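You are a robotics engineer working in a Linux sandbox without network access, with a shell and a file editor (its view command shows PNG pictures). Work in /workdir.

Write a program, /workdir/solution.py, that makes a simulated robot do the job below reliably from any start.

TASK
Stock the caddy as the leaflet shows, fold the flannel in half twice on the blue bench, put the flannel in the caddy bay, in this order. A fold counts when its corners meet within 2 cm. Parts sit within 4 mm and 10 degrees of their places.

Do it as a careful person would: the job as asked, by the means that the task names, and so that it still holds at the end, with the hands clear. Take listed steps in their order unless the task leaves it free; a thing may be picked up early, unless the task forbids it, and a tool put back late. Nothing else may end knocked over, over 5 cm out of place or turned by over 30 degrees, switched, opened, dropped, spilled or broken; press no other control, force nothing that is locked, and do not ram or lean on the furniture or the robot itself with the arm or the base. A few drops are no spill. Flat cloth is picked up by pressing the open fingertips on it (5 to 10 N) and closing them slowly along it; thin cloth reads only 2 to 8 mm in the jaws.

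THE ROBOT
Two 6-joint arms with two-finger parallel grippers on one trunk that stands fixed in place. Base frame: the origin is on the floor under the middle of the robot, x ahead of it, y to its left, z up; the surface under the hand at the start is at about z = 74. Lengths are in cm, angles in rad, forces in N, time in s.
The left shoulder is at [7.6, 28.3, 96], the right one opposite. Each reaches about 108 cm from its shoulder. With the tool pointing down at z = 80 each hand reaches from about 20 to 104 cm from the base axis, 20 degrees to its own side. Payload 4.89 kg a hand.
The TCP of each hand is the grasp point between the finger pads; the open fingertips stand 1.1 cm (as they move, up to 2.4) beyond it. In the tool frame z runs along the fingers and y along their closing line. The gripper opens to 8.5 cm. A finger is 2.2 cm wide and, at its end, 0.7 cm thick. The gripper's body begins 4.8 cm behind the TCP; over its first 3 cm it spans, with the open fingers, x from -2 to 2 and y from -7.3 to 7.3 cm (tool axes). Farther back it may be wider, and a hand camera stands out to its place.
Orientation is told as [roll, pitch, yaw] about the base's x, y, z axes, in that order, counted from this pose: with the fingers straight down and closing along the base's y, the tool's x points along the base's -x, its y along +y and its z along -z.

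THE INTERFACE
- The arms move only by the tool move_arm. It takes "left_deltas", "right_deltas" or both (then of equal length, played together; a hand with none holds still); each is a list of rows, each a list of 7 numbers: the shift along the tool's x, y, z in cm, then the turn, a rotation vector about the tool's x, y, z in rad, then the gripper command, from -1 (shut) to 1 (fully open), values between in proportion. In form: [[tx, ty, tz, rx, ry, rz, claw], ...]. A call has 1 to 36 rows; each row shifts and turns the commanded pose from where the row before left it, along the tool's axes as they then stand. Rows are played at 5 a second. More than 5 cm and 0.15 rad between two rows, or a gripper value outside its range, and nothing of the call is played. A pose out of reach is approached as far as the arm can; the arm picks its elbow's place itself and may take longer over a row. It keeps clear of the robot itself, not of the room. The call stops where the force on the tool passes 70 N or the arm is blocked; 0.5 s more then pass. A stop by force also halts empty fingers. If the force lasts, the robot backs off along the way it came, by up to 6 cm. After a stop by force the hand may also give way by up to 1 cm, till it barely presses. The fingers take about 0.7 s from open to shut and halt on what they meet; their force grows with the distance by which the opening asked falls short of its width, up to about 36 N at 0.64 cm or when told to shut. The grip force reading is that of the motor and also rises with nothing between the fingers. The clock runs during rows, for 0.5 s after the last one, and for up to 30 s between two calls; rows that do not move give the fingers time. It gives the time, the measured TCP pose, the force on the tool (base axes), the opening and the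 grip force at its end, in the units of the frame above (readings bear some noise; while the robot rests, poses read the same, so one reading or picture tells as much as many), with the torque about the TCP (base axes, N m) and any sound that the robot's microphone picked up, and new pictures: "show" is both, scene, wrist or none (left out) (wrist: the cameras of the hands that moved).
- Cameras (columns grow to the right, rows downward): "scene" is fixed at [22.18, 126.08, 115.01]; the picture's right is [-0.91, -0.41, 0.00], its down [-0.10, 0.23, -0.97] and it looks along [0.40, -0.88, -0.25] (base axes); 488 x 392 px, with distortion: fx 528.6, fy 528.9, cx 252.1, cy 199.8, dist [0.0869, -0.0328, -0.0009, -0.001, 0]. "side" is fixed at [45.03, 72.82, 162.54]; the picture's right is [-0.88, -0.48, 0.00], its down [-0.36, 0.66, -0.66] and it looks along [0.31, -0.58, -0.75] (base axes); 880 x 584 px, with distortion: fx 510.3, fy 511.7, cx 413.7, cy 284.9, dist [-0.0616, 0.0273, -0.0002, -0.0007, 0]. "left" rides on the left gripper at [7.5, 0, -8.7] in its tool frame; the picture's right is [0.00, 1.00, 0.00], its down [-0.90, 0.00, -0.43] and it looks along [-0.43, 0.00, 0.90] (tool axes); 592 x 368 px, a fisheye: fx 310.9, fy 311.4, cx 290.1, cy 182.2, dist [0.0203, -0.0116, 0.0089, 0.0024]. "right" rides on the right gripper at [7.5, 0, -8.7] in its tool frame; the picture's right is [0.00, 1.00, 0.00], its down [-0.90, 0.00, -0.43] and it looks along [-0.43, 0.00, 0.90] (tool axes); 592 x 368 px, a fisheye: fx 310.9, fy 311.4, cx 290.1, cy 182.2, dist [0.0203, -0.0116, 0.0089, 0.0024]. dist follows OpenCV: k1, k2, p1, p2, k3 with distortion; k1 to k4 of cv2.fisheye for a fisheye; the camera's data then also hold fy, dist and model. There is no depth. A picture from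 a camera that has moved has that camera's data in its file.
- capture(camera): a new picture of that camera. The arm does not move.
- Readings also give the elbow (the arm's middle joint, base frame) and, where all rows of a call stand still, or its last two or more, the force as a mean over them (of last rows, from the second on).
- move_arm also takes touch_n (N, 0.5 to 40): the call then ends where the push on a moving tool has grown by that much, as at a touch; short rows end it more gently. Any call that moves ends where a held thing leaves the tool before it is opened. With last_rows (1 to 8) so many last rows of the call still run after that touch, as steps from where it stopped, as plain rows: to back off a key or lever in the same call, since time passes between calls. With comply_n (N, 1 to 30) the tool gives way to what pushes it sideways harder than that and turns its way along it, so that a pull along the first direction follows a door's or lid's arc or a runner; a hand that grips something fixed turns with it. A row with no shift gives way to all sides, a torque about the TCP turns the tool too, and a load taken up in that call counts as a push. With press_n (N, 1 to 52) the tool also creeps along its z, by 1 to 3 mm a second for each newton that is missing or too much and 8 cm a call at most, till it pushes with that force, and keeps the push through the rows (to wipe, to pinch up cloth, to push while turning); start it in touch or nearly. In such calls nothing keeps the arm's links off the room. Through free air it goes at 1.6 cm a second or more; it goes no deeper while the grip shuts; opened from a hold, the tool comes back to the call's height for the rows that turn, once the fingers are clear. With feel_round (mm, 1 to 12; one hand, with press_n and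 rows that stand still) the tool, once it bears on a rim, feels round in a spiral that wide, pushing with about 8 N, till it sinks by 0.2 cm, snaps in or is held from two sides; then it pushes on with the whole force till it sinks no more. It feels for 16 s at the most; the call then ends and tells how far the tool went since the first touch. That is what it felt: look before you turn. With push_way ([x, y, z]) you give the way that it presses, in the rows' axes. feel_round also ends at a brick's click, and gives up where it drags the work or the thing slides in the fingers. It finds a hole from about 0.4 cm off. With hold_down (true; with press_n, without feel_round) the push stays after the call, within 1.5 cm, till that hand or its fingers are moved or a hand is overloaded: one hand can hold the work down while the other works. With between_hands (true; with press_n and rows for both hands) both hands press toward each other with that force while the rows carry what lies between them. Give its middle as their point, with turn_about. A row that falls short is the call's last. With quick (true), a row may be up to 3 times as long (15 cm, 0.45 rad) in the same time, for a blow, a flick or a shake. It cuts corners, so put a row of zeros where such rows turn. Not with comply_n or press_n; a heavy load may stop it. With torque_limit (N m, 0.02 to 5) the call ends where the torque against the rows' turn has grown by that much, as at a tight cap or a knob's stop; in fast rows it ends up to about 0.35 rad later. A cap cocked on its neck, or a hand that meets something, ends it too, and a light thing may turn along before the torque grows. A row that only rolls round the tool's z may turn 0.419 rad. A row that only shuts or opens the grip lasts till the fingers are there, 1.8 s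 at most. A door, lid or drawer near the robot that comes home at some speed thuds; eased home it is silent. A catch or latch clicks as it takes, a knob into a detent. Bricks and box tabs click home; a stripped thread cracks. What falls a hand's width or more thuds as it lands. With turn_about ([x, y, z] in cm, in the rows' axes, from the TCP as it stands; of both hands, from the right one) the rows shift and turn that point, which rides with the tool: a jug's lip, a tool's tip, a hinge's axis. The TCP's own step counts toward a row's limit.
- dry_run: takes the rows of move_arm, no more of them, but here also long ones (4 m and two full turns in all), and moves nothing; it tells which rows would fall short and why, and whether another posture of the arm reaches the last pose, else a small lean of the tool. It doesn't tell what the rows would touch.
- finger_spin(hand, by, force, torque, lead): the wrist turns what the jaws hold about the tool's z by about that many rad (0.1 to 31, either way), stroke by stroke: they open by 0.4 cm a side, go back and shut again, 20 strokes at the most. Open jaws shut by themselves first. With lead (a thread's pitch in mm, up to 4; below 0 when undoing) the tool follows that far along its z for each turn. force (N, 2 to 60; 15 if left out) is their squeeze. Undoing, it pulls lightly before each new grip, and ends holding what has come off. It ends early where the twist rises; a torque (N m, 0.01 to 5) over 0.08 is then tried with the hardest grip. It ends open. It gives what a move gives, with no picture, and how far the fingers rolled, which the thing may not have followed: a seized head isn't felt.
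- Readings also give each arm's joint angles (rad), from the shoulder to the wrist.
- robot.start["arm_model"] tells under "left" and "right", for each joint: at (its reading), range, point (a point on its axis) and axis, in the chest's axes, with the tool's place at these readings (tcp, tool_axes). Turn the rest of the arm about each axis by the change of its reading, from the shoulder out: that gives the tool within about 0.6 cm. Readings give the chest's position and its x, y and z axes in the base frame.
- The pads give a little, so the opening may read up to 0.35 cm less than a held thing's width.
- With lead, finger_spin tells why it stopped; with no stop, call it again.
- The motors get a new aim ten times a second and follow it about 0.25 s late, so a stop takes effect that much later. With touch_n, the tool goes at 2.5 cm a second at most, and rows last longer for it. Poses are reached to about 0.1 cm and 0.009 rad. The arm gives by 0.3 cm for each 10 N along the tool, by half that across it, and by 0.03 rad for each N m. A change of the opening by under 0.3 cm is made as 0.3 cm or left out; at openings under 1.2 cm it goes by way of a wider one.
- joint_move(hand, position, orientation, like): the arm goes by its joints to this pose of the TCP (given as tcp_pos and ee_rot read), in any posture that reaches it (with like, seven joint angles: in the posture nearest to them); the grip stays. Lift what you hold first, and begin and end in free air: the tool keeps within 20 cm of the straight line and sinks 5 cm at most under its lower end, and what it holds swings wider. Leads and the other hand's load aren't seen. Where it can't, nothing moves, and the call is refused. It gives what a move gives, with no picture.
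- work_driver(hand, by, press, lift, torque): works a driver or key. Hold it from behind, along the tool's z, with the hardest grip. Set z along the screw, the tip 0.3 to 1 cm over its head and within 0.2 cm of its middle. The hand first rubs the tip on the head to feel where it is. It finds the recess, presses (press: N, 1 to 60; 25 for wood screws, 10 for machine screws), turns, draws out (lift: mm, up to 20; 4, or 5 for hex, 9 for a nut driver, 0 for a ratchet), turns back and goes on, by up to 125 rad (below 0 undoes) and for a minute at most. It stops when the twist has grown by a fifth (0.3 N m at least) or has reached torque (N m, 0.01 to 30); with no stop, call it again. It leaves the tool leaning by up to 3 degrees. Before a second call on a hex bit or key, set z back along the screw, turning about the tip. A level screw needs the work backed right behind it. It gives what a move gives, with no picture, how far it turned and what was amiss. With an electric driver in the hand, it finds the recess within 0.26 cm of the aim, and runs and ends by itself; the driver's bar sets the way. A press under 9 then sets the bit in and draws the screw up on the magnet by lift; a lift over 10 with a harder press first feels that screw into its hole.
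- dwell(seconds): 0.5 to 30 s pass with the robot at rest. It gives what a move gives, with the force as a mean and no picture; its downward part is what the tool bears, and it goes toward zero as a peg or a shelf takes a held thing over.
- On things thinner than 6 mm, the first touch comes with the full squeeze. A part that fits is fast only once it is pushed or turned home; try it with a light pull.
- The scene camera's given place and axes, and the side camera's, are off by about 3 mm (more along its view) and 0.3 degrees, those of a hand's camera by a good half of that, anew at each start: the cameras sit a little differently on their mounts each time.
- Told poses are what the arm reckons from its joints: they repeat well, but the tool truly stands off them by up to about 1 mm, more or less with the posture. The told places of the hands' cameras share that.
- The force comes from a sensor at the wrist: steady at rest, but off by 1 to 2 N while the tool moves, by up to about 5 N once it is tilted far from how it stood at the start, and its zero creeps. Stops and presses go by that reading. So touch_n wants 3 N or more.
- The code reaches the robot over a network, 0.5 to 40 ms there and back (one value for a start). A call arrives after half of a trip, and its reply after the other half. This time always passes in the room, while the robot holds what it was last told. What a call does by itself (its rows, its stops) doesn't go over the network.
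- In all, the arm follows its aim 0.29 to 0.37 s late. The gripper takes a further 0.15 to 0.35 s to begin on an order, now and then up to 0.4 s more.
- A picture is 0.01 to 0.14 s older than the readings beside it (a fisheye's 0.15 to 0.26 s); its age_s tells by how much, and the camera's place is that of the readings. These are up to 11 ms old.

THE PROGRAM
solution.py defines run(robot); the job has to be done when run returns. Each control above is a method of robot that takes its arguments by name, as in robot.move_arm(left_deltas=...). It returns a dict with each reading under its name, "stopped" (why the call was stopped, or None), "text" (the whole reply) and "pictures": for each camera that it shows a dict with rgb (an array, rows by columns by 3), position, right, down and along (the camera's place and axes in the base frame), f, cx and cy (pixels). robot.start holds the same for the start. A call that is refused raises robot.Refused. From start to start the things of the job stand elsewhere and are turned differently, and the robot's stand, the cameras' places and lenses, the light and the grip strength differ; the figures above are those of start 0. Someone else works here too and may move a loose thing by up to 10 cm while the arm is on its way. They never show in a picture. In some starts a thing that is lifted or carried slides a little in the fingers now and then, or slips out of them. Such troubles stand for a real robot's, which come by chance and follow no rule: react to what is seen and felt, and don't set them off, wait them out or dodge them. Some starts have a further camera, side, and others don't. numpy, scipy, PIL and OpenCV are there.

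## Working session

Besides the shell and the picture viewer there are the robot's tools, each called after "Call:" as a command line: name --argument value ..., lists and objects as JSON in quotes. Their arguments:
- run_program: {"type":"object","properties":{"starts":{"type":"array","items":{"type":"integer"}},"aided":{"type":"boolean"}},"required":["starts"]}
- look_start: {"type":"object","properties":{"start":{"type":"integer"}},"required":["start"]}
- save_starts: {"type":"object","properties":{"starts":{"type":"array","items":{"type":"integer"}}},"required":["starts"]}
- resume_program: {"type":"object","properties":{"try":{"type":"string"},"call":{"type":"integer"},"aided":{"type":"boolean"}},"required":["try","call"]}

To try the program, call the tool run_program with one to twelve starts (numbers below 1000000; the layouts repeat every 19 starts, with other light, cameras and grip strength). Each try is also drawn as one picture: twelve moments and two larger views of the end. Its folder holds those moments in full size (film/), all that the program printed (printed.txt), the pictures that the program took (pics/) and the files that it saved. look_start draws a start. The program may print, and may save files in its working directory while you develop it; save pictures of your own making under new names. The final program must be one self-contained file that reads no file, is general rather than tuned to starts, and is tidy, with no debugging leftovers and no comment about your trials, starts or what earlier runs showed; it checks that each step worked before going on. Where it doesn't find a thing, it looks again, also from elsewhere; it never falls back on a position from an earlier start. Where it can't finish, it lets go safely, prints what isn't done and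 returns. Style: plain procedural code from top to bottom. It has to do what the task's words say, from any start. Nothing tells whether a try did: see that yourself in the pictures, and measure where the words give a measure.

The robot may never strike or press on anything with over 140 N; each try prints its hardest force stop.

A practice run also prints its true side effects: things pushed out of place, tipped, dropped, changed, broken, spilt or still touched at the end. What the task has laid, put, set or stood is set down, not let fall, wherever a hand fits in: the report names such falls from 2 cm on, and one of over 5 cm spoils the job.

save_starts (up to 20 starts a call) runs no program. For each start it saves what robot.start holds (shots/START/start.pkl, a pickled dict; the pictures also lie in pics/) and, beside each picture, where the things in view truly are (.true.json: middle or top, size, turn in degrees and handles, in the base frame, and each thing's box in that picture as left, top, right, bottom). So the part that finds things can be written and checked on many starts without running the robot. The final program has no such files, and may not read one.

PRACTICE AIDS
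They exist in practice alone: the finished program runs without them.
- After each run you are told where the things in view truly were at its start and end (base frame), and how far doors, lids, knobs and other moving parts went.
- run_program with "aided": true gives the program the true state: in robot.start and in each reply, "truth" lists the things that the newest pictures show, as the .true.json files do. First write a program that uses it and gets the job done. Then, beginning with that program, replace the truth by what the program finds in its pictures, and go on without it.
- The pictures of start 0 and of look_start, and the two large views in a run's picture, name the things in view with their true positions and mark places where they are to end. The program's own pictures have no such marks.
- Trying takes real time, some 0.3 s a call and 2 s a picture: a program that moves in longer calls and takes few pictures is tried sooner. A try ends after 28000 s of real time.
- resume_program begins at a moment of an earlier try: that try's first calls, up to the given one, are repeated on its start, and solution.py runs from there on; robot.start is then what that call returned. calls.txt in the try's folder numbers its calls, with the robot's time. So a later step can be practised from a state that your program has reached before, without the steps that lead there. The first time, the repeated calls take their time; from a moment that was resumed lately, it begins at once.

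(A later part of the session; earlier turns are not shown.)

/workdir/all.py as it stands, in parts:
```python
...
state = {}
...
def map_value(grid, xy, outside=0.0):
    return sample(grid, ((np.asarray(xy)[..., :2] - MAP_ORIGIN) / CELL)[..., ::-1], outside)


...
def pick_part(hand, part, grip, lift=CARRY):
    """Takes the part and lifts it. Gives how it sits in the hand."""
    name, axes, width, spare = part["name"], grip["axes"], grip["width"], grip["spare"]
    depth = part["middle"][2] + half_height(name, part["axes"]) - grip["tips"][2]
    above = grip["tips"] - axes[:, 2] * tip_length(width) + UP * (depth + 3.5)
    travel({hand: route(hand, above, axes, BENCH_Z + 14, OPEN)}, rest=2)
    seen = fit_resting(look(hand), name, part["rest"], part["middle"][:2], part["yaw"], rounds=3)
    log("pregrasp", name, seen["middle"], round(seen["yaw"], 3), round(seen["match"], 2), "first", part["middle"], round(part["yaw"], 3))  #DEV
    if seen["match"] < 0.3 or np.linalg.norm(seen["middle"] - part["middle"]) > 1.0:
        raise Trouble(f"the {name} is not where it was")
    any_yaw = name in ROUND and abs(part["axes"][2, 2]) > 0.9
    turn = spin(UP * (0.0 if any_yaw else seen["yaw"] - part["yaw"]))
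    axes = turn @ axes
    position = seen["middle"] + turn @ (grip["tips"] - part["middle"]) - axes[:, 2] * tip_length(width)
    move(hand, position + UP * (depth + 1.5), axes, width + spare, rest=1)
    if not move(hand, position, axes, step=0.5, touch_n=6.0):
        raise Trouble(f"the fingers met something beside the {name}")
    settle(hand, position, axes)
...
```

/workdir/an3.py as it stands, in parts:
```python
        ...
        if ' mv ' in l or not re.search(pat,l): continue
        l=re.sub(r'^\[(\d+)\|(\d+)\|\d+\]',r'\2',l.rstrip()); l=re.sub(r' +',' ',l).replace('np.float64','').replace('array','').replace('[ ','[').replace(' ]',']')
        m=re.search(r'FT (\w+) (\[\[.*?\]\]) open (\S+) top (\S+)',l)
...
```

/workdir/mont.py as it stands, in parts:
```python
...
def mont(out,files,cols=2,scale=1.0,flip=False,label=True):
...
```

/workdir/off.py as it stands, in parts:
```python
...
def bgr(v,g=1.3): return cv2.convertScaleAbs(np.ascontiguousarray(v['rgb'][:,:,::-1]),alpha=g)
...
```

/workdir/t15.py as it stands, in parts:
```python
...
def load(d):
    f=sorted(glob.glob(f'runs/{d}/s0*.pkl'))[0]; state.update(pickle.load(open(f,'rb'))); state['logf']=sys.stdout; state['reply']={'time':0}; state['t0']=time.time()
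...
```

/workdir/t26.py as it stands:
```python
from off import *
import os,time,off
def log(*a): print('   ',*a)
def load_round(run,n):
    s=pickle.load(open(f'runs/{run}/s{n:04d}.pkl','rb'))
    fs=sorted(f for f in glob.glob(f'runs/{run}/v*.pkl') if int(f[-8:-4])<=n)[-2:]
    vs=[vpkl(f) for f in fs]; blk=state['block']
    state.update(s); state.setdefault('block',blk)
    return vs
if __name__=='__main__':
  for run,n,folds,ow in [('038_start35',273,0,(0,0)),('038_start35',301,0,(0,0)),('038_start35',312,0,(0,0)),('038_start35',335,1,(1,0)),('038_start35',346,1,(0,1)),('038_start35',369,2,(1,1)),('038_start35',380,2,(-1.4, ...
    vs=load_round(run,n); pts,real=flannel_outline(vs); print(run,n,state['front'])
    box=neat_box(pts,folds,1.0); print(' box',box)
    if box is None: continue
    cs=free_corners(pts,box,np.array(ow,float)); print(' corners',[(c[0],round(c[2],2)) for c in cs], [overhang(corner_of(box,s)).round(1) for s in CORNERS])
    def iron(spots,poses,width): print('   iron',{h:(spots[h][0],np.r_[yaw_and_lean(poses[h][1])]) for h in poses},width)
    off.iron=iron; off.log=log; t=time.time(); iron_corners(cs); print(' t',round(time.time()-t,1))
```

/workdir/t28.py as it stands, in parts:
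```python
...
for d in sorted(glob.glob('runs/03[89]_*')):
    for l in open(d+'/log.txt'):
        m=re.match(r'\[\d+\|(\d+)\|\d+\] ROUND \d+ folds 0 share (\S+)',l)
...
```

```bash
cd /workdir; grep -H -B3 "TROUBLE the flannel slipped" runs/04[234]_start*/log.txt runs/039_start*/log.txt runs/038_start*/log.txt | grep -v "look" | sed -E 's/runs\///; s/\/log.txt//; s/ypl.*F \[/F [/; s/M \[[^]]*\]//' | cut -c1-230
```

```text
042_start62-[611|360|817] place [54.  0.] angle -0.00 room 5.5 inside 2.5 strain 0.07 3
042_start62-[618|361|835]    mv left [ 89.29  12.06 112.04] err [-0.65  0.37  1.65] 0.557 F [0.0, -0.6, 0.7]  w 0.0 32.9 stopped in row 26 (left hand): the held thing left the tool; the commanded pose is now the measured one  
042_start62-[618|361|835]    mv right [ 78.21  -7.2  112.08] err [-11.79   4.49   1.67] 0.606 F [-0.6, -0.3, -0.3]  w 0.2 8.8 stopped in row 26 (left hand): the held thing left the tool; the commanded pose is now the measured one 
042_start62:[618|361|835] TROUBLE the flannel slipped out of the fingers
--
044_start75-[496|311|920] PINCH right [74.44 -4.55] 3.6 h -0.03 w 0.48 2.9 ypl [ 0.58 -0.02  0.03]
044_start75-[496|311|921] place [ 75. -17.] angle 1.84 room 4.2 inside 5.4 strain 0.07 12
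044_start75-[498|312|926]    mv right [73.59 -3.63 79.86] err [ 10.91 -28.38 -37.89] 0.476 F [0.2, 0.4, -0.3]  w 0.0 20.7 stopped in row 3 (right hand): the held thing left the tool; the commanded pose is now the measured one  
044_start75:[498|312|926] TROUBLE the flannel slipped out of the fingers
--
044_start83-[447|272|875] PINCH right [77.11 -7.33] 3.6 h 0.16 w 0.07 21.3 ypl [-0.59  0.01  0.02]
044_start83-[447|272|876] place [ 74. -19.] angle 1.54 room 12.9 inside 6.7 strain 0.12 11
044_start83-[455|273|901]    mv right [ 74.    23.95 117.04] err [-0.27 -0.05 -0.4 ] 0.008 F [1.0, -0.6, 1.0]  w 0.04 22.0   
044_start83:[455|273|901] TROUBLE the flannel slipped out of the fingers
--
044_start83-[587|327|1300] place [66.  0.] angle -0.00 room 9.1 inside 2.7 strain 0.16 13
044_start83-[589|328|1308]    mv left [82.17 -0.01 81.57] err [-18.94 -10.99 -28.33] 0.975 F [0.9, 0.0, -0.5]  w 0.2 22.0 stopped in row 4 (right hand): the held thing left the tool; the commanded pose is now the measured one  
044_start83-[589|328|1308]    mv right [ 69.1  -16.6   81.66] err [-31.98  -5.51 -28.24] 0.978 F [-0.4, 0.0, -0.3]  w 0.0 18.4 stopped in row 4 (right hand): the held thing left the tool; the commanded pose is now the measured one
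044_start83:[589|328|1308] TROUBLE the flannel slipped out of the fingers
--
044_start86-[726|397|1702] place [68.  0.] angle 0.01 room 7.0 inside 2.4 strain 0.12 5
044_start86-[732|398|1728]    mv left [ 98.43  16.55 105.13] err [ 0.03 -0.03 -0.03] 0.001 F [0.4, -1.2, -0.6]  w 0.28 3.0   
044_start86-[732|398|1728]    mv right [ 98.58 -16.23 105.11] err [-0.    0.   -0.05] 0.003 F [0.6, 1.1, -0.9]  w 0.0 19.5   
044_start86:[732|398|1728] TROUBLE the flannel slipped out of the fingers
--
039_start58-[740|474|904] place [59.  0.] angle -0.00 room 7.1 inside 2.5 strain 0.10 5
039_start58-[742|475|910]    mv left [82.79 11.97 85.46] err [-11.83   1.   -24.8 ] 1.612 F [0.4, -0.3, -0.5]  w 0.16 25.8 stopped in row 6 (right hand): the held thing left the tool; the commanded pose is now the measured one  
039_start58-[742|475|910]    mv right [61.22 11.65 85.31] err [-33.39  22.67 -24.95] 1.597 F [-0.1, 0.0, 0.3]  w 0.04 0.0 stopped in row 6 (right hand): the held thing left the tool; the commanded pose is now the measured one  
039_start58:[742|475|910] TROUBLE the flannel slipped out of the fingers
--
039_start67-[540|323|651] place [68.  0.] angle 0.01 room 9.2 inside 2.1 strain 0.18 11
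039_start67-[542|324|656]    mv left [92.4  15.65 85.34] err [-10.52   4.31 -24.47] 1.250 F [-0.3, -0.1, -0.1]  w 0.04 0.0 stopped in row 6 (left hand): the held thing left the tool; the commanded pose is now the measured one  
039_start67-[542|324|656]    mv right [74.23  4.82 85.23] err [-28.78  15.7  -24.52] 1.294 F [-0.9, 0.4, 0.8]  w 0.2 40.8 stopped in row 6 (left hand): the held thing left the tool; the commanded pose is now the measured one  
039_start67:[542|324|656] TROUBLE the flannel slipped out of the fingers
--
039_start72-[631|370|720] place [59.  0.] angle -0.00 room 5.4 inside 2.7 strain 0.10 4
039_start72-[633|371|724]    mv left [84.02 18.04 80.66] err [-10.61   7.92 -29.6 ] 1.415 F [0.2, -0.8, 0.0]  w 0.27 3.0 stopped in row 3 (right hand): the held thing left the tool; the commanded pose is now the measured one  
039_start72-[633|371|724]    mv right [64.45 13.25 80.67] err [-30.16  23.46 -29.59] 1.368 F [0.4, -1.0, -0.3]  w 0.0 17.6 stopped in row 3 (right hand): the held thing left the tool; the commanded pose is now the measured one  
039_start72:[633|371|724] TROUBLE the flannel slipped out of the fingers
--
038_start32-[1343|616|3846] place [68. -8.] angle 0.00 room 1.5 inside 2.2 strain 0.20 57
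038_start32-[1351|617|3909]    mv left [101.98   2.87 107.92] err [ 0.19 -0.01 -0.63] 0.006 F [1.6, -0.3, -1.1]  w 0.0 22.9 stopped in row 33 (left hand): the held thing left the tool; the commanded pose is now the measured one  
038_start32-[1351|617|3909]    mv right [102.23 -18.31 108.68] err [ 0.09  0.12 -0.26] 0.003 F [1.2, 1.3, 1.0]  w 0.18 28.2 stopped in row 33 (left hand): the held thing left the tool; the commanded pose is now the measured one  
038_start32:[1351|617|3909] TROUBLE the flannel slipped out of the fingers
--
038_start36-[1107|585|2477] PINCH right [85.86 -6.86] 3.6 h -0.05 w 0.45 2.7 ypl [ 0.51 -0.01  0.03]
038_start36-[1107|585|2477] place [ 75. -17.] angle 1.54 room 4.1 inside 12.4 strain 0.14 6
038_start36-[1109|586|2482]    mv right [85.1  -5.58 80.67] err [  9.91 -31.49 -36.68] 0.869 F [0.4, 0.4, 0.3]  w 0.0 22.2 stopped in row 3 (right hand): the held thing left the tool; the commanded pose is now the measured one  
038_start36:[1109|586|2482] TROUBLE the flannel slipped out of the fingers
--
038_start41-[838|409|2228] place [ 92. -10.] angle 3.14 room 1.4 inside 2.7 strain 0.59 89
038_start41-[841|410|2244]    mv left [90.46  0.42 81.02] err [ 33.95   0.28 -28.38] 0.615 F [-0.6, -0.8, -1.0]  w 0.27 7.2 stopped in row 5 (right hand): the held thing left the tool; the commanded pose is now the measured one  
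038_start41-[841|410|2244]    mv right [ 79.38 -16.79  81.06] err [ 22.89   3.31 -28.34] 0.595 F [-1.2, -0.2, -0.8]  w 0.0 22.2 stopped in row 5 (right hand): the held thing left the tool; the commanded pose is now the measured on
038_start41:[841|410|2244] TROUBLE the flannel slipped out of the fingers
```

```bash
cd /workdir; for d in runs/04[234]_start* runs/039_start* runs/038_start*; do echo "$d: $(grep TROUBLE $d/log.txt | sed -E 's/\|[0-9]+\|[0-9]+\] TROUBLE the//; s/slipped out of the fingers/SLIP/; s/is not where it was/MOVED/' | tr '\n' ' ' | cut -c1-200)"; done
```

```text
runs/042_start60: [710|370|1046] TROUBLE an arm was stopped while it carried the flannel 
runs/042_start61: [140 brush MOVED 
runs/042_start62: [82 jar SLIP [180 eraser SLIP [204 eraser SLIP [618 flannel SLIP 
runs/042_start63: [512|282|671] TROUBLE an arm was stopped while it carried the flannel 
runs/042_start64: 
runs/042_start69: [70 jar MOVED 
runs/043_start61: 
runs/043_start63: 
runs/044_start73: 
runs/044_start74: [75 jar MOVED 
runs/044_start75: [110 brush MOVED [210 eraser SLIP [498 flannel SLIP 
runs/044_start76: 
runs/044_start83: [74 jar MOVED [455 flannel SLIP [476 flannel MOVED [589 flannel SLIP 
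runs/044_start86: [75 jar MOVED [732 flannel SLIP 
runs/044_start88: [220 eraser SLIP [349 red dauber SLIP 
runs/044_start89: [87 jar SLIP [208 eraser MOVED 
runs/039_start57: [37 jar MOVED 
runs/039_start58: [193 eraser SLIP [419 red dauber does not go into its pocket [742 flannel SLIP 
runs/039_start59: [747 flannel MOVED 
runs/039_start67: [110 brush MOVED [542 flannel SLIP 
runs/039_start70: [47 jar SLIP [107 jar does not go into its pocket [135 jar SLIP [141 jar MOVED [161 jar SLIP [167 jar is out of reach [169 jar is out of reach 
runs/039_start72: [172 brush does not go into its pocket [244 eraser SLIP [378 red dauber SLIP [633 flannel SLIP 
runs/038_start32: [49 grip on the jar failed [1351 flannel SLIP 
runs/038_start33: 
runs/038_start34: 
runs/038_start35: [82 fingers met something beside the brush [100 fingers met something beside the brush [118 fingers met something beside the brush 
runs/038_start36: [34 jar MOVED [232 eraser SLIP [325 white dauber SLIP [1109 flannel SLIP 
runs/038_start37: 
runs/038_start38: 
runs/038_start39: [68|43|141] TROUBLE a place on the bench is out of reach [93 fingers met something beside the jar [164 jar is not in sight 
runs/038_start40: [106 fingers met something beside the brush [124 fingers met something beside the brush [142 fingers met something beside the brush [161 fingers met something beside the brush [181 fingers met somethi
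runs/038_start41: [628|334|1485] TROUBLE an arm was stopped while it carried the flannel [841 flannel SLIP 
runs/038_start45: [71 grip on the jar failed [249 eraser does not go into its pocket [1032 flannel MOVED 
runs/038_start48: 
```

```bash
cd /workdir; grep -h "slide" runs/044_start88/log.txt runs/044_start74/log.txt | cut -c1-150; for d in runs/044_start* runs/043_start*; do grep -E "place |FT laid|REL laid|SPREAD|TURNED" $d/log.txt | grep -B5 "TURNED True" | grep -A5 "True_" | grep -E "SPREAD|REL|FT" | sed -E 's/open.*//; s/np.float64//' | cut -c1-140; done | head -60; grep -h "REL gripped" runs/044_start*/log.txt | awk '{print $NF}' | tr '\n' ' '
```

```text
[725|430|1563] slide -1.26 [82.59 -0.6   3.13 33.24 28.98] [88.7   0.02  1.57]
[809|470|1801] slide -1.18 [84.58 -2.25  1.65 32.71 28.97] [88.48 17.52  0.  ]
[951|532|2310] slide -1.41 [79.55  1.29 -3.07 28.27 32.74] [88.28  0.02 -1.53]
[1033|572|2514] slide -3.64 [80.49  2.39  0.07 28.98 33.04] [76.34  0.01  0.  ]
[1080|606|2663] slide -2.76 [83.56  0.32  1.58 32.91 14.19] [84.57  0.01  0.  ]
[1099|617|2721] slide -2.49 [84.59 -0.32  0.   33.4  13.98] [78.55  0.01  0.  ]
[1149|651|2893] slide -2.93 [87.36  0.69 -3.13 17.14 14.85] [77.99  0.01  0.79]
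[1172|662|2963] slide -3.2 [78.9   0.69  1.05 16.6  15.6 ] [72.23  0.01  0.79]
[828|452|2127] slide -2.53 [71.13 -1.02  3.05 28.96 33.42] [79.05 10.47  1.53]
[892|481|2332] slide -3.58 [73.46 -0.61 -0.   28.81 33.22] [66.53 -0.01 -0.  ]
[939|515|2440] slide -3.57 [74.45 -0.2  -1.59 33.41 14.27] [75.09 -0.03 -0.  ]
[957|526|2509] slide -3.25 [75.12 -0.45  0.01 33.58 14.26] [68.92 -0.02 -0.  ]
[1005|560|2685] slide -3.18 [78.4  -0.03 -1.5  15.24 16.76] [68.26 -0.02  0.78]
[1028|571|2744] slide -3.05 [69.28 -0.58  0.78 15.55 16.42] [62.43 -0.01  0.78]
[612|326|1364] SPREAD ((25.7), np.True_, array([4., 4.]))
[647|337|1495] FT laid [[61.8, -16.2, 76.3], [60.9, -15.8, 75.2], [62.0, 16.2, 76.0], [66.7, -0.7, 74.1]] 
[647|337|1495] REL laid left [60.99 12.89 75.21] 0.28
[647|337|1495] REL laid right [ 61.08 -12.68  75.18] 0.28
[816|414|2183] SPREAD ((25.4), np.True_, array([4., 4.]))
[851|425|2316] FT laid [[60.4, -15.7, 74.1], [86.9, -16.2, 74.1], [87.1, 16.7, 74.5], [61.9, 14.6, 76.2]] 
[851|425|2316] REL laid left [60.87 12.72 75.2 ] 0.28
[851|425|2316] REL laid right [ 61.01 -12.59  75.27] 0.28
[884|449|2404] SPREAD ((19.4), np.True_, array([4., 4.]))
[917|460|2532] FT laid [[61.5, -11.2, 76.8], [59.8, 12.5, 75.4], [89.7, 16.6, 74.4], [90.5, -12.7, 74.1]] 
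[917|460|2532] REL laid left [60.9   9.65 75.27] 0.28
[917|460|2532] REL laid right [60.98 -9.79 75.31] 0.2
[929|473|2572] SPREAD ((21.1), np.True_, array([4., 4.]))
[960|484|2685] FT laid [[89.7, -17.1, 74.1], [92.4, 11.3, 74.1], [60.8, 13.4, 76.5], [61.5, -13.4, 76.8]] 
[960|484|2685] REL laid left [60.94 10.41 75.19] 0.15
[960|484|2685] REL laid right [ 60.81 -10.58  75.4 ] 0.15
[1162|567|3485] SPREAD ((24.3), np.True_, array([4., 4.]))
[1198|578|3593] FT laid [[61.1, 15.8, 75.7], [85.5, 15.8, 75.7], [88.2, -13.8, 74.1], [59.4, -11.6, 75.2]] 
[1198|578|3593] REL laid left [60.89 12.2  75.26] 0.24
[1198|578|3593] REL laid right [ 61.09 -12.15  75.07] 0.15
[1211|591|3624] SPREAD ((21.9), np.True_, array([4., 4.]))
[1247|602|3717] FT laid [[87.9, 14.9, 74.1], [59.6, 13.6, 75.7], [64.9, -13.4, 76.9], [86.5, -15.3, 76.2]] 
[1247|602|3717] REL laid left [60.98 10.98 75.23] 0.2
[1247|602|3717] REL laid right [ 61.16 -10.79  75.12] 0.28
[782|428|1955] SPREAD ((25.7), np.True_, array([4., 4.]))
[816|439|2082] FT laid [[61.6, 15.9, 76.6], [87.1, 16.7, 75.0], [87.6, -16.1, 74.8], [59.6, -14.2, 75.0]] 
[816|439|2082] REL laid left [61.06 12.86 75.15] 0.22
[816|439|2082] REL laid right [ 61.04 -12.83  75.18] 0.3
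[556|346|1131] SPREAD ((25.6), np.True_, array([4., 4.]))
[590|357|1230] FT laid [[87.0, -16.6, 75.9], [61.5, -16.4, 74.9], [61.8, 16.0, 76.0], [85.8, 15.2, 74.1]] 
[590|357|1230] REL laid left [60.9  12.51 75.34] 0.28
[590|357|1230] REL laid right [ 61.08 -12.95  75.22] 0.28
[473|288|883] SPREAD ((24.0), np.True_, array([4., 4.]))
[508|299|998] FT laid [[65.2, -15.9, 74.3], [91.1, -16.6, 74.1], [91.6, 16.8, 74.1], [64.9, 13.7, 77.8]] 
[508|299|998] REL laid left [64.93 10.94 75.21] 0.2
[508|299|998] REL laid right [ 64.88 -12.76  75.32] 0.16
[665|366|1601] SPREAD ((20.9), np.True_, array([4., 4.]))
[700|377|1723] FT laid [[66.3, -13.3, 75.6], [67.9, 12.6, 74.7], [96.4, 15.1, 74.1], [95.0, -12.8, 76.1]] 
[700|377|1723] REL laid left [66.1  10.53 75.07] 0.2
[700|377|1723] REL laid right [ 65.97 -10.37  75.24] 0.32
[732|401|1800] SPREAD ((24.1), np.True_, array([4., 4.]))
[765|412|1925] FT laid [[64.8, -14.9, 76.0], [90.8, -12.2, 74.1], [89.5, 19.8, 74.1], [66.0, 14.0, 77.3]] 
[765|412|1925] REL laid left [66.1  11.78 75.13] 0.23
[765|412|1925] REL laid right [ 65.91 -11.92  75.21] 0.23
[631|356|1364] SPREAD ((25.2), np.True_, array([4., 4.]))
[665|367|1486] FT laid [[91.1, 20.9, 74.4], [70.5, 15.5, 76.2], [69.0, -14.5, 77.0], [96.7, -11.3, 75.0]] 
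[665|367|1486] REL laid left [69.91 12.42 75.26] 0.2
[665|367|1486] REL laid right [ 70.08 -12.59  75.26] 0.28
[809|432|2020] SPREAD ((23.6), np.True_, array([4., 4.]))
[844|443|2188] FT laid [[88.4, 10.5, 75.2], [68.6, 14.1, 77.3], [71.1, -15.4, 76.1], [69.6, -11.3, 76.0]] 
[844|443|2188] REL laid left [69.72 11.66 75.29] 0.2
[844|443|2188] REL laid right [ 70.08 -11.92  75.21] 0.32
[902|486|2401] SPREAD ((24.9), np.True_, array([4., 4.]))
[934|497|2495] FT laid [[95.9, 16.2, 74.8], [68.0, 14.8, 75.4], [71.3, -15.4, 76.0], [96.8, -15.5, 74.9]] 
[934|497|2495] REL laid left [69.86 12.33 75.34] 0.28
[934|497|2495] REL laid right [ 70.2  -12.19  75.13] 0.24
[678|406|1415] SPREAD ((21.0), np.True_, array([4., 4.]))
[712|417|1524] FT laid [[69.8, 13.0, 77.9], [69.6, -13.5, 75.5], [99.3, -15.0, 74.1], [99.7, 13.4, 74.1]] 
[712|417|1524] REL laid left [69.98 10.15 75.26] 0.33
[712|417|1524] REL laid right [ 70.11 -10.37  75.13] 0.23
0.24 0.15 0.28 0.24 0.48 0.85 0.22 0.3 0.22 0.44 0.17 0.17 0.31 0.28 0.48 0.2 0.16 0.28 0.24 0.44 0.2 0.2 0.32 0.23 0.49 0.2 1.16 0.32 0.32 0.48 0.2 1.12 0.26 0.33 0.43 0.26 0.26 0.33 0.36 0.43 
```

```bash
cd /workdir; cat > t32.py <<'E'
from t26 import *
ims=[]
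for run,n in [('044_start88',470),('044_start74',452)]:
    vs=load_round(run,n)
    r=state['room']; im=np.zeros(r.shape+(3,),np.uint8); im[state['top']]=(120,80,40); im[r<=0]=(0,0,255); im[(r>0)&(r<5)&state['top']]=(90,90,140)
    ims.append(np.ascontiguousarray(im[::-1,::-1])); ims+= [cv2.resize(bgr(v),(640,380)) for v in vs]
mont('v/a.png',ims,3,0.7)
E
python3 t32.py
```

```text
(no output)
```

View /workdir/v/a.png

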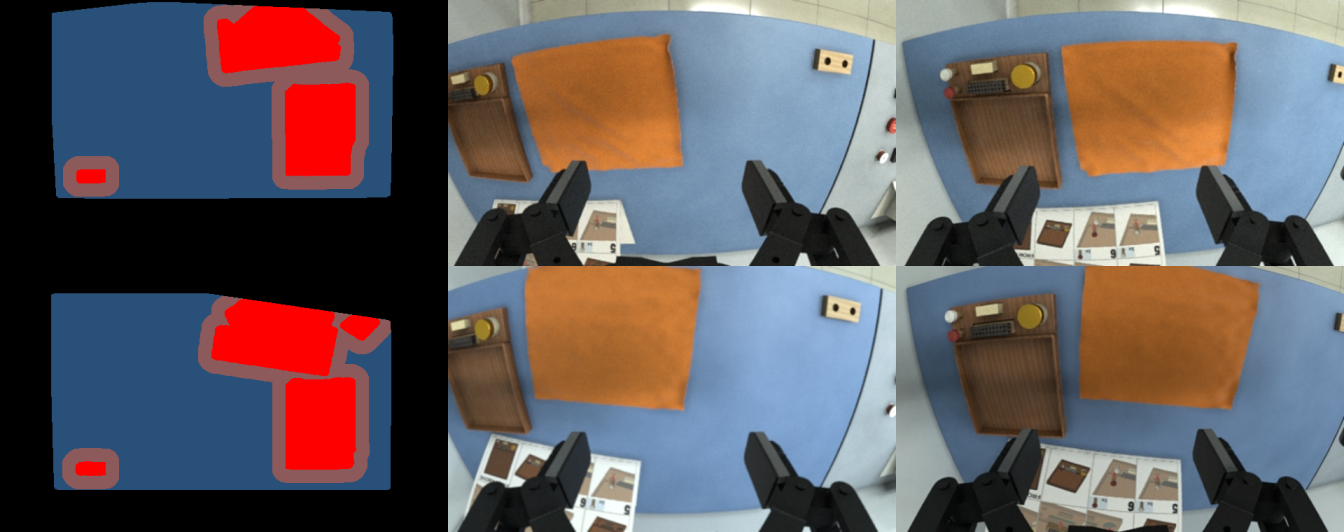

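```bash
cd /workdir; cat > t33.py <<'E'
from t26 import *
for run in sorted(glob.glob('runs/044_start*')+glob.glob('runs/042_start*')):
    f=sorted(glob.glob(run+'/s0*.pkl'))[-1]; s=pickle.load(open(f,'rb')); e=s['front'][0][0]
    out=[]
    for y in (-12,-5,0,5,12):
        xs=np.arange(e+20,e+60,0.5); r=map_value(s['room'],np.c_[xs,np.full(len(xs),y)],9); out.append(round(xs[r<=0][0]-e,1) if (r<=0).any() else None)
    print(run,round(e,1),out)
E
python3 t33.py; python3 - <<'E'
import cv2,glob
fs=sorted(glob.glob('/workdir/runs/044_start88/film/*')); print(fs[:30])
a=cv2.imread('/workdir/start0/pics/000_scene.png'); b=cv2.imread('/workdir/start0/pics/000_side.png')
import numpy as np
a=cv2.resize(a,(int(488*584/392),584)); cv2.imwrite('/workdir/v/a.png',np.hstack([a,b]))
E
```

```text
runs/042_start60 59.7 [np.float64(43.0), None, None, None, None]
runs/042_start61 49.9 [np.float64(46.5), np.float64(47.0), None, None, None]
runs/042_start62 49.9 [np.float64(42.0), np.float64(42.5), None, None, None]
runs/042_start63 54.9 [None, None, None, None, None]
runs/042_start64 60.0 [None, None, None, None, None]
runs/042_start69 64.7 [np.float64(45.5), np.float64(45.0), np.float64(44.5), None, None]
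runs/044_start73 54.8 [None, None, None, None, None]
runs/044_start74 54.9 [np.float64(44.5), np.float64(45.5), np.float64(46.5), None, None]
runs/044_start75 54.8 [None, None, None, None, None]
runs/044_start76 59.8 [None, None, None, None, None]
runs/044_start83 59.9 [None, None, None, None, None]
runs/044_start86 64.6 [None, None, None, None, None]
runs/044_start88 64.6 [np.float64(45.5), np.float64(44.5), np.float64(44.5), None, None]
runs/044_start89 64.8 [None, None, None, None, None]
['/workdir/runs/044_start88/film/00_0s.png', '/workdir/runs/044_start88/film/01_249s.png', '/workdir/runs/044_start88/film/02_619s.png', '/workdir/runs/044_start88/film/03_803s.png', '/workdir/runs/044_start88/film/04_945s.png', '/workdir/runs/044_start88/film/05_1030s.png', '/workdir/runs/044_start88/film/06_1089s.png', '/workdir/runs/044_start88/film/07_1134s.png', '/workdir/runs/044_start88/film/08_1158s.png', '/workdir/runs/044_start88/film/09_1210s.png', '/workdir/runs/044_start88/film/10_1227s.png', '/workdir/runs/044_start88/film/11_1268s.png']
```

View /workdir/v/a.png

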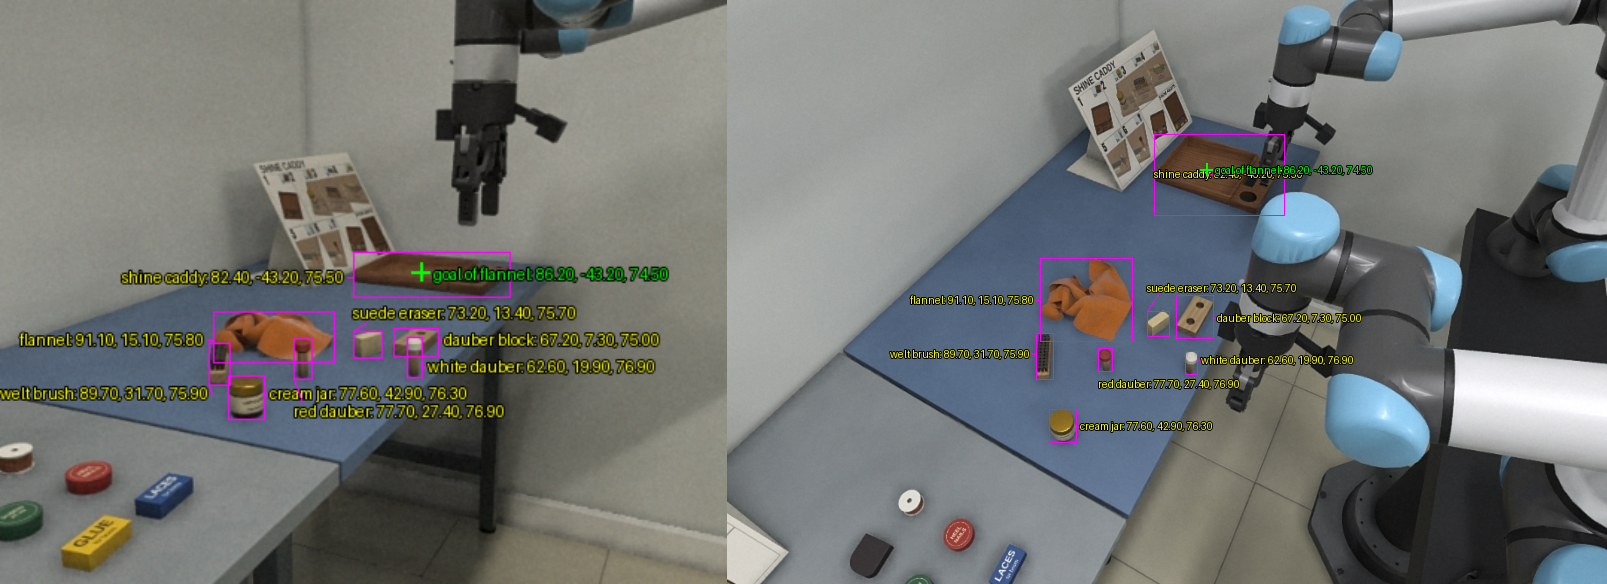

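```bash
cd /workdir; grep -n -B8 -A14 "REL gripped.* 1.1[26]$" runs/044_start86/log.txt runs/044_start88/log.txt | grep -v "look" | sed -E 's/runs\/044_start//; s/\/log.txt//; s/M \[[^]]*\]//; s/open [0-9].*//' | cut -c1-210
```

```text
86-953-[1048|563|2835]    mv left [62.   12.87 73.85] err [-0.08 -0.06 -0.05] 0.004 ypl [-1.58  0.75 -0.05] F [1.0, -1.6, -0.3]  w 8.53 0.1   
86-954-[1048|563|2835]    mv right [ 62.3  -12.94  73.82] err [ 0.07  0.05 -0.08] 0.002 ypl [1.6  0.75 0.06] F [0.1, 0.7, -0.7]  w 8.53 0.1   
86-955-[1054|564|2858]    mv left [62.58 12.94 76.47] err [ 0.02  0.01 -0.01] 0.004 ypl [-1.58  0.75 -0.05] F [1.3, -1.5, -0.6]  w 0.2 23.7   
86-956-[1054|564|2858]    mv right [ 62.76 -12.97  76.59] err [0.05 0.01 0.11] 0.002 ypl [1.6  0.75 0.06] F [0.3, 1.1, -1.3]  w 1.16 24.1   
86-959-[1054|567|2861] FT gripped [[91.3, 16.5, 74.1], [62.5, 15.0, 74.9], [61.9, -15.9, 75.0], [90.4, -16.4, 74.9]] 
86-960-[1054|567|2861] REL gripped left [64.22 12.84 74.72] 0.2
86:961:[1054|567|2861] REL gripped right [ 64.39 -12.83  74.84] 1.16
86-962-[1059|568|2883]    mv left [79.   13.14 84.45] err [ 0.01 -0.02 -0.01] 0.004 ypl [-1.57  0.27 -0.04] F [0.4, -0.8, 0.2]  w 0.2 23.1   
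86-963-[1059|568|2883]    mv right [ 79.23 -12.81  84.42] err [-0.07 -0.06 -0.04] 0.008 ypl [1.58 0.27 0.05] F [0.4, -0.1, 0.0]  w 0.88 23.7   
86-964-[1059|569|2884] FT top [[91.2, 16.5, 74.1], [78.2, 15.3, 83.1], [77.7, -15.3, 83.3], [90.3, -16.4, 74.9]] 
86-965-[1059|569|2884] REL top left [79.64 13.03 82.14] 0.2
86-966-[1059|569|2884] REL top right [ 79.86 -12.69  82.11] 0.88
86-969-[1059|571|2887] shift [-0.02  0.13] 0.84
86-970-[1063|572|2905]    mv left [87.56 13.31 77.86] err [ 0.05  0.03 -0.04] 0.005 ypl [-1.56 -0.   -0.05] F [-0.1, -0.4, 1.1]  w 0.2 24.0   
86-971-[1063|572|2905]    mv right [ 87.89 -12.65  77.91] err [-0.01 -0.02  0.01] 0.006 ypl [1.58 0.   0.05] F [0.5, 0.6, 1.2]  w 0.88 23.6   
86-974-[1063|575|2909] FT down [[91.2, 16.5, 74.1], [86.7, 15.7, 76.8], [86.2, -15.2, 77.3], [90.3, -16.3, 74.9]] 
86-975-[1063|575|2909] REL down left [87.55 13.19 75.46] 0.2
--
88-967-[1054|585|2562]    mv left [62.14 12.92 73.83] err [-0.06  0.   -0.07] 0.008 ypl [-1.57  0.75 -0.04] F [-0.1, -0.6, 1.5]  w 8.51 0.1   
88-968-[1054|585|2562]    mv right [ 62.24 -12.95  73.86] err [ 0.02  0.08 -0.04] 0.003 ypl [1.6  0.75 0.06] F [-0.5, 0.0, -3.2]  w 8.51 0.1   
88-969-[1061|586|2581]    mv left [62.7  12.92 76.5 ] err [ 0.02 -0.    0.02] 0.009 ypl [-1.58  0.76 -0.05] F [-0.3, -0.4, 1.1]  w 0.2 20.6   
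88-970-[1061|586|2581]    mv right [ 62.73 -13.03  76.44] err [ 0.03 -0.01 -0.04] 0.002 ypl [1.6  0.75 0.06] F [0.0, -0.6, -3.0]  w 1.12 20.7   
88-973-[1061|589|2584] FT gripped [[61.6, -15.6, 75.6], [90.2, -15.9, 75.0], [90.9, 16.9, 74.1], [62.7, 16.3, 75.6]] 
88-974-[1061|589|2584] REL gripped left [64.35 12.82 74.76] 0.2
88:975:[1061|589|2584] REL gripped right [ 64.36 -12.89  74.69] 1.12
88-976-[1066|590|2605]    mv left [78.4  13.25 84.38] err [-0.03  0.01  0.04] 0.005 ypl [-1.56  0.27 -0.05] F [0.5, -0.2, 0.5]  w 0.2 20.8   
88-977-[1066|590|2605]    mv right [ 78.99 -12.69  84.36] err [-0.03  0.01  0.02] 0.003 ypl [1.59 0.27 0.05] F [-0.1, -0.1, -1.0]  w 1.12 20.6   
88-978-[1066|591|2606] FT top [[77.7, -15.3, 84.2], [90.2, -15.9, 75.1], [90.8, 16.9, 74.1], [77.2, 16.1, 83.5]] 
88-979-[1066|591|2606] REL top left [79.04 13.14 82.07] 0.2
88-980-[1066|591|2606] REL top right [ 79.62 -12.56  82.05] 1.12
88-983-[1066|593|2610] shift [-0.28  0.16] 0.84
88-984-[1069|594|2628]    mv left [86.67 13.41 77.85] err [ 0.07  0.   -0.05] 0.003 ypl [-1.56 -0.   -0.05] F [0.1, 0.2, 0.0]  w 0.2 21.2   
88-985-[1069|594|2628]    mv right [ 87.49 -12.51  77.9 ] err [0.01 0.02 0.  ] 0.006 ypl [1.58 0.   0.05] F [0.0, -0.9, -0.3]  w 1.12 20.6   
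88-988-[1069|597|2631] FT down [[86.2, -15.2, 78.1], [90.2, -16.0, 74.8], [90.8, 16.8, 74.1], [85.5, 16.4, 77.3]] 
88-989-[1069|597|2631] REL down left [86.67 13.29 75.45] 0.2
```

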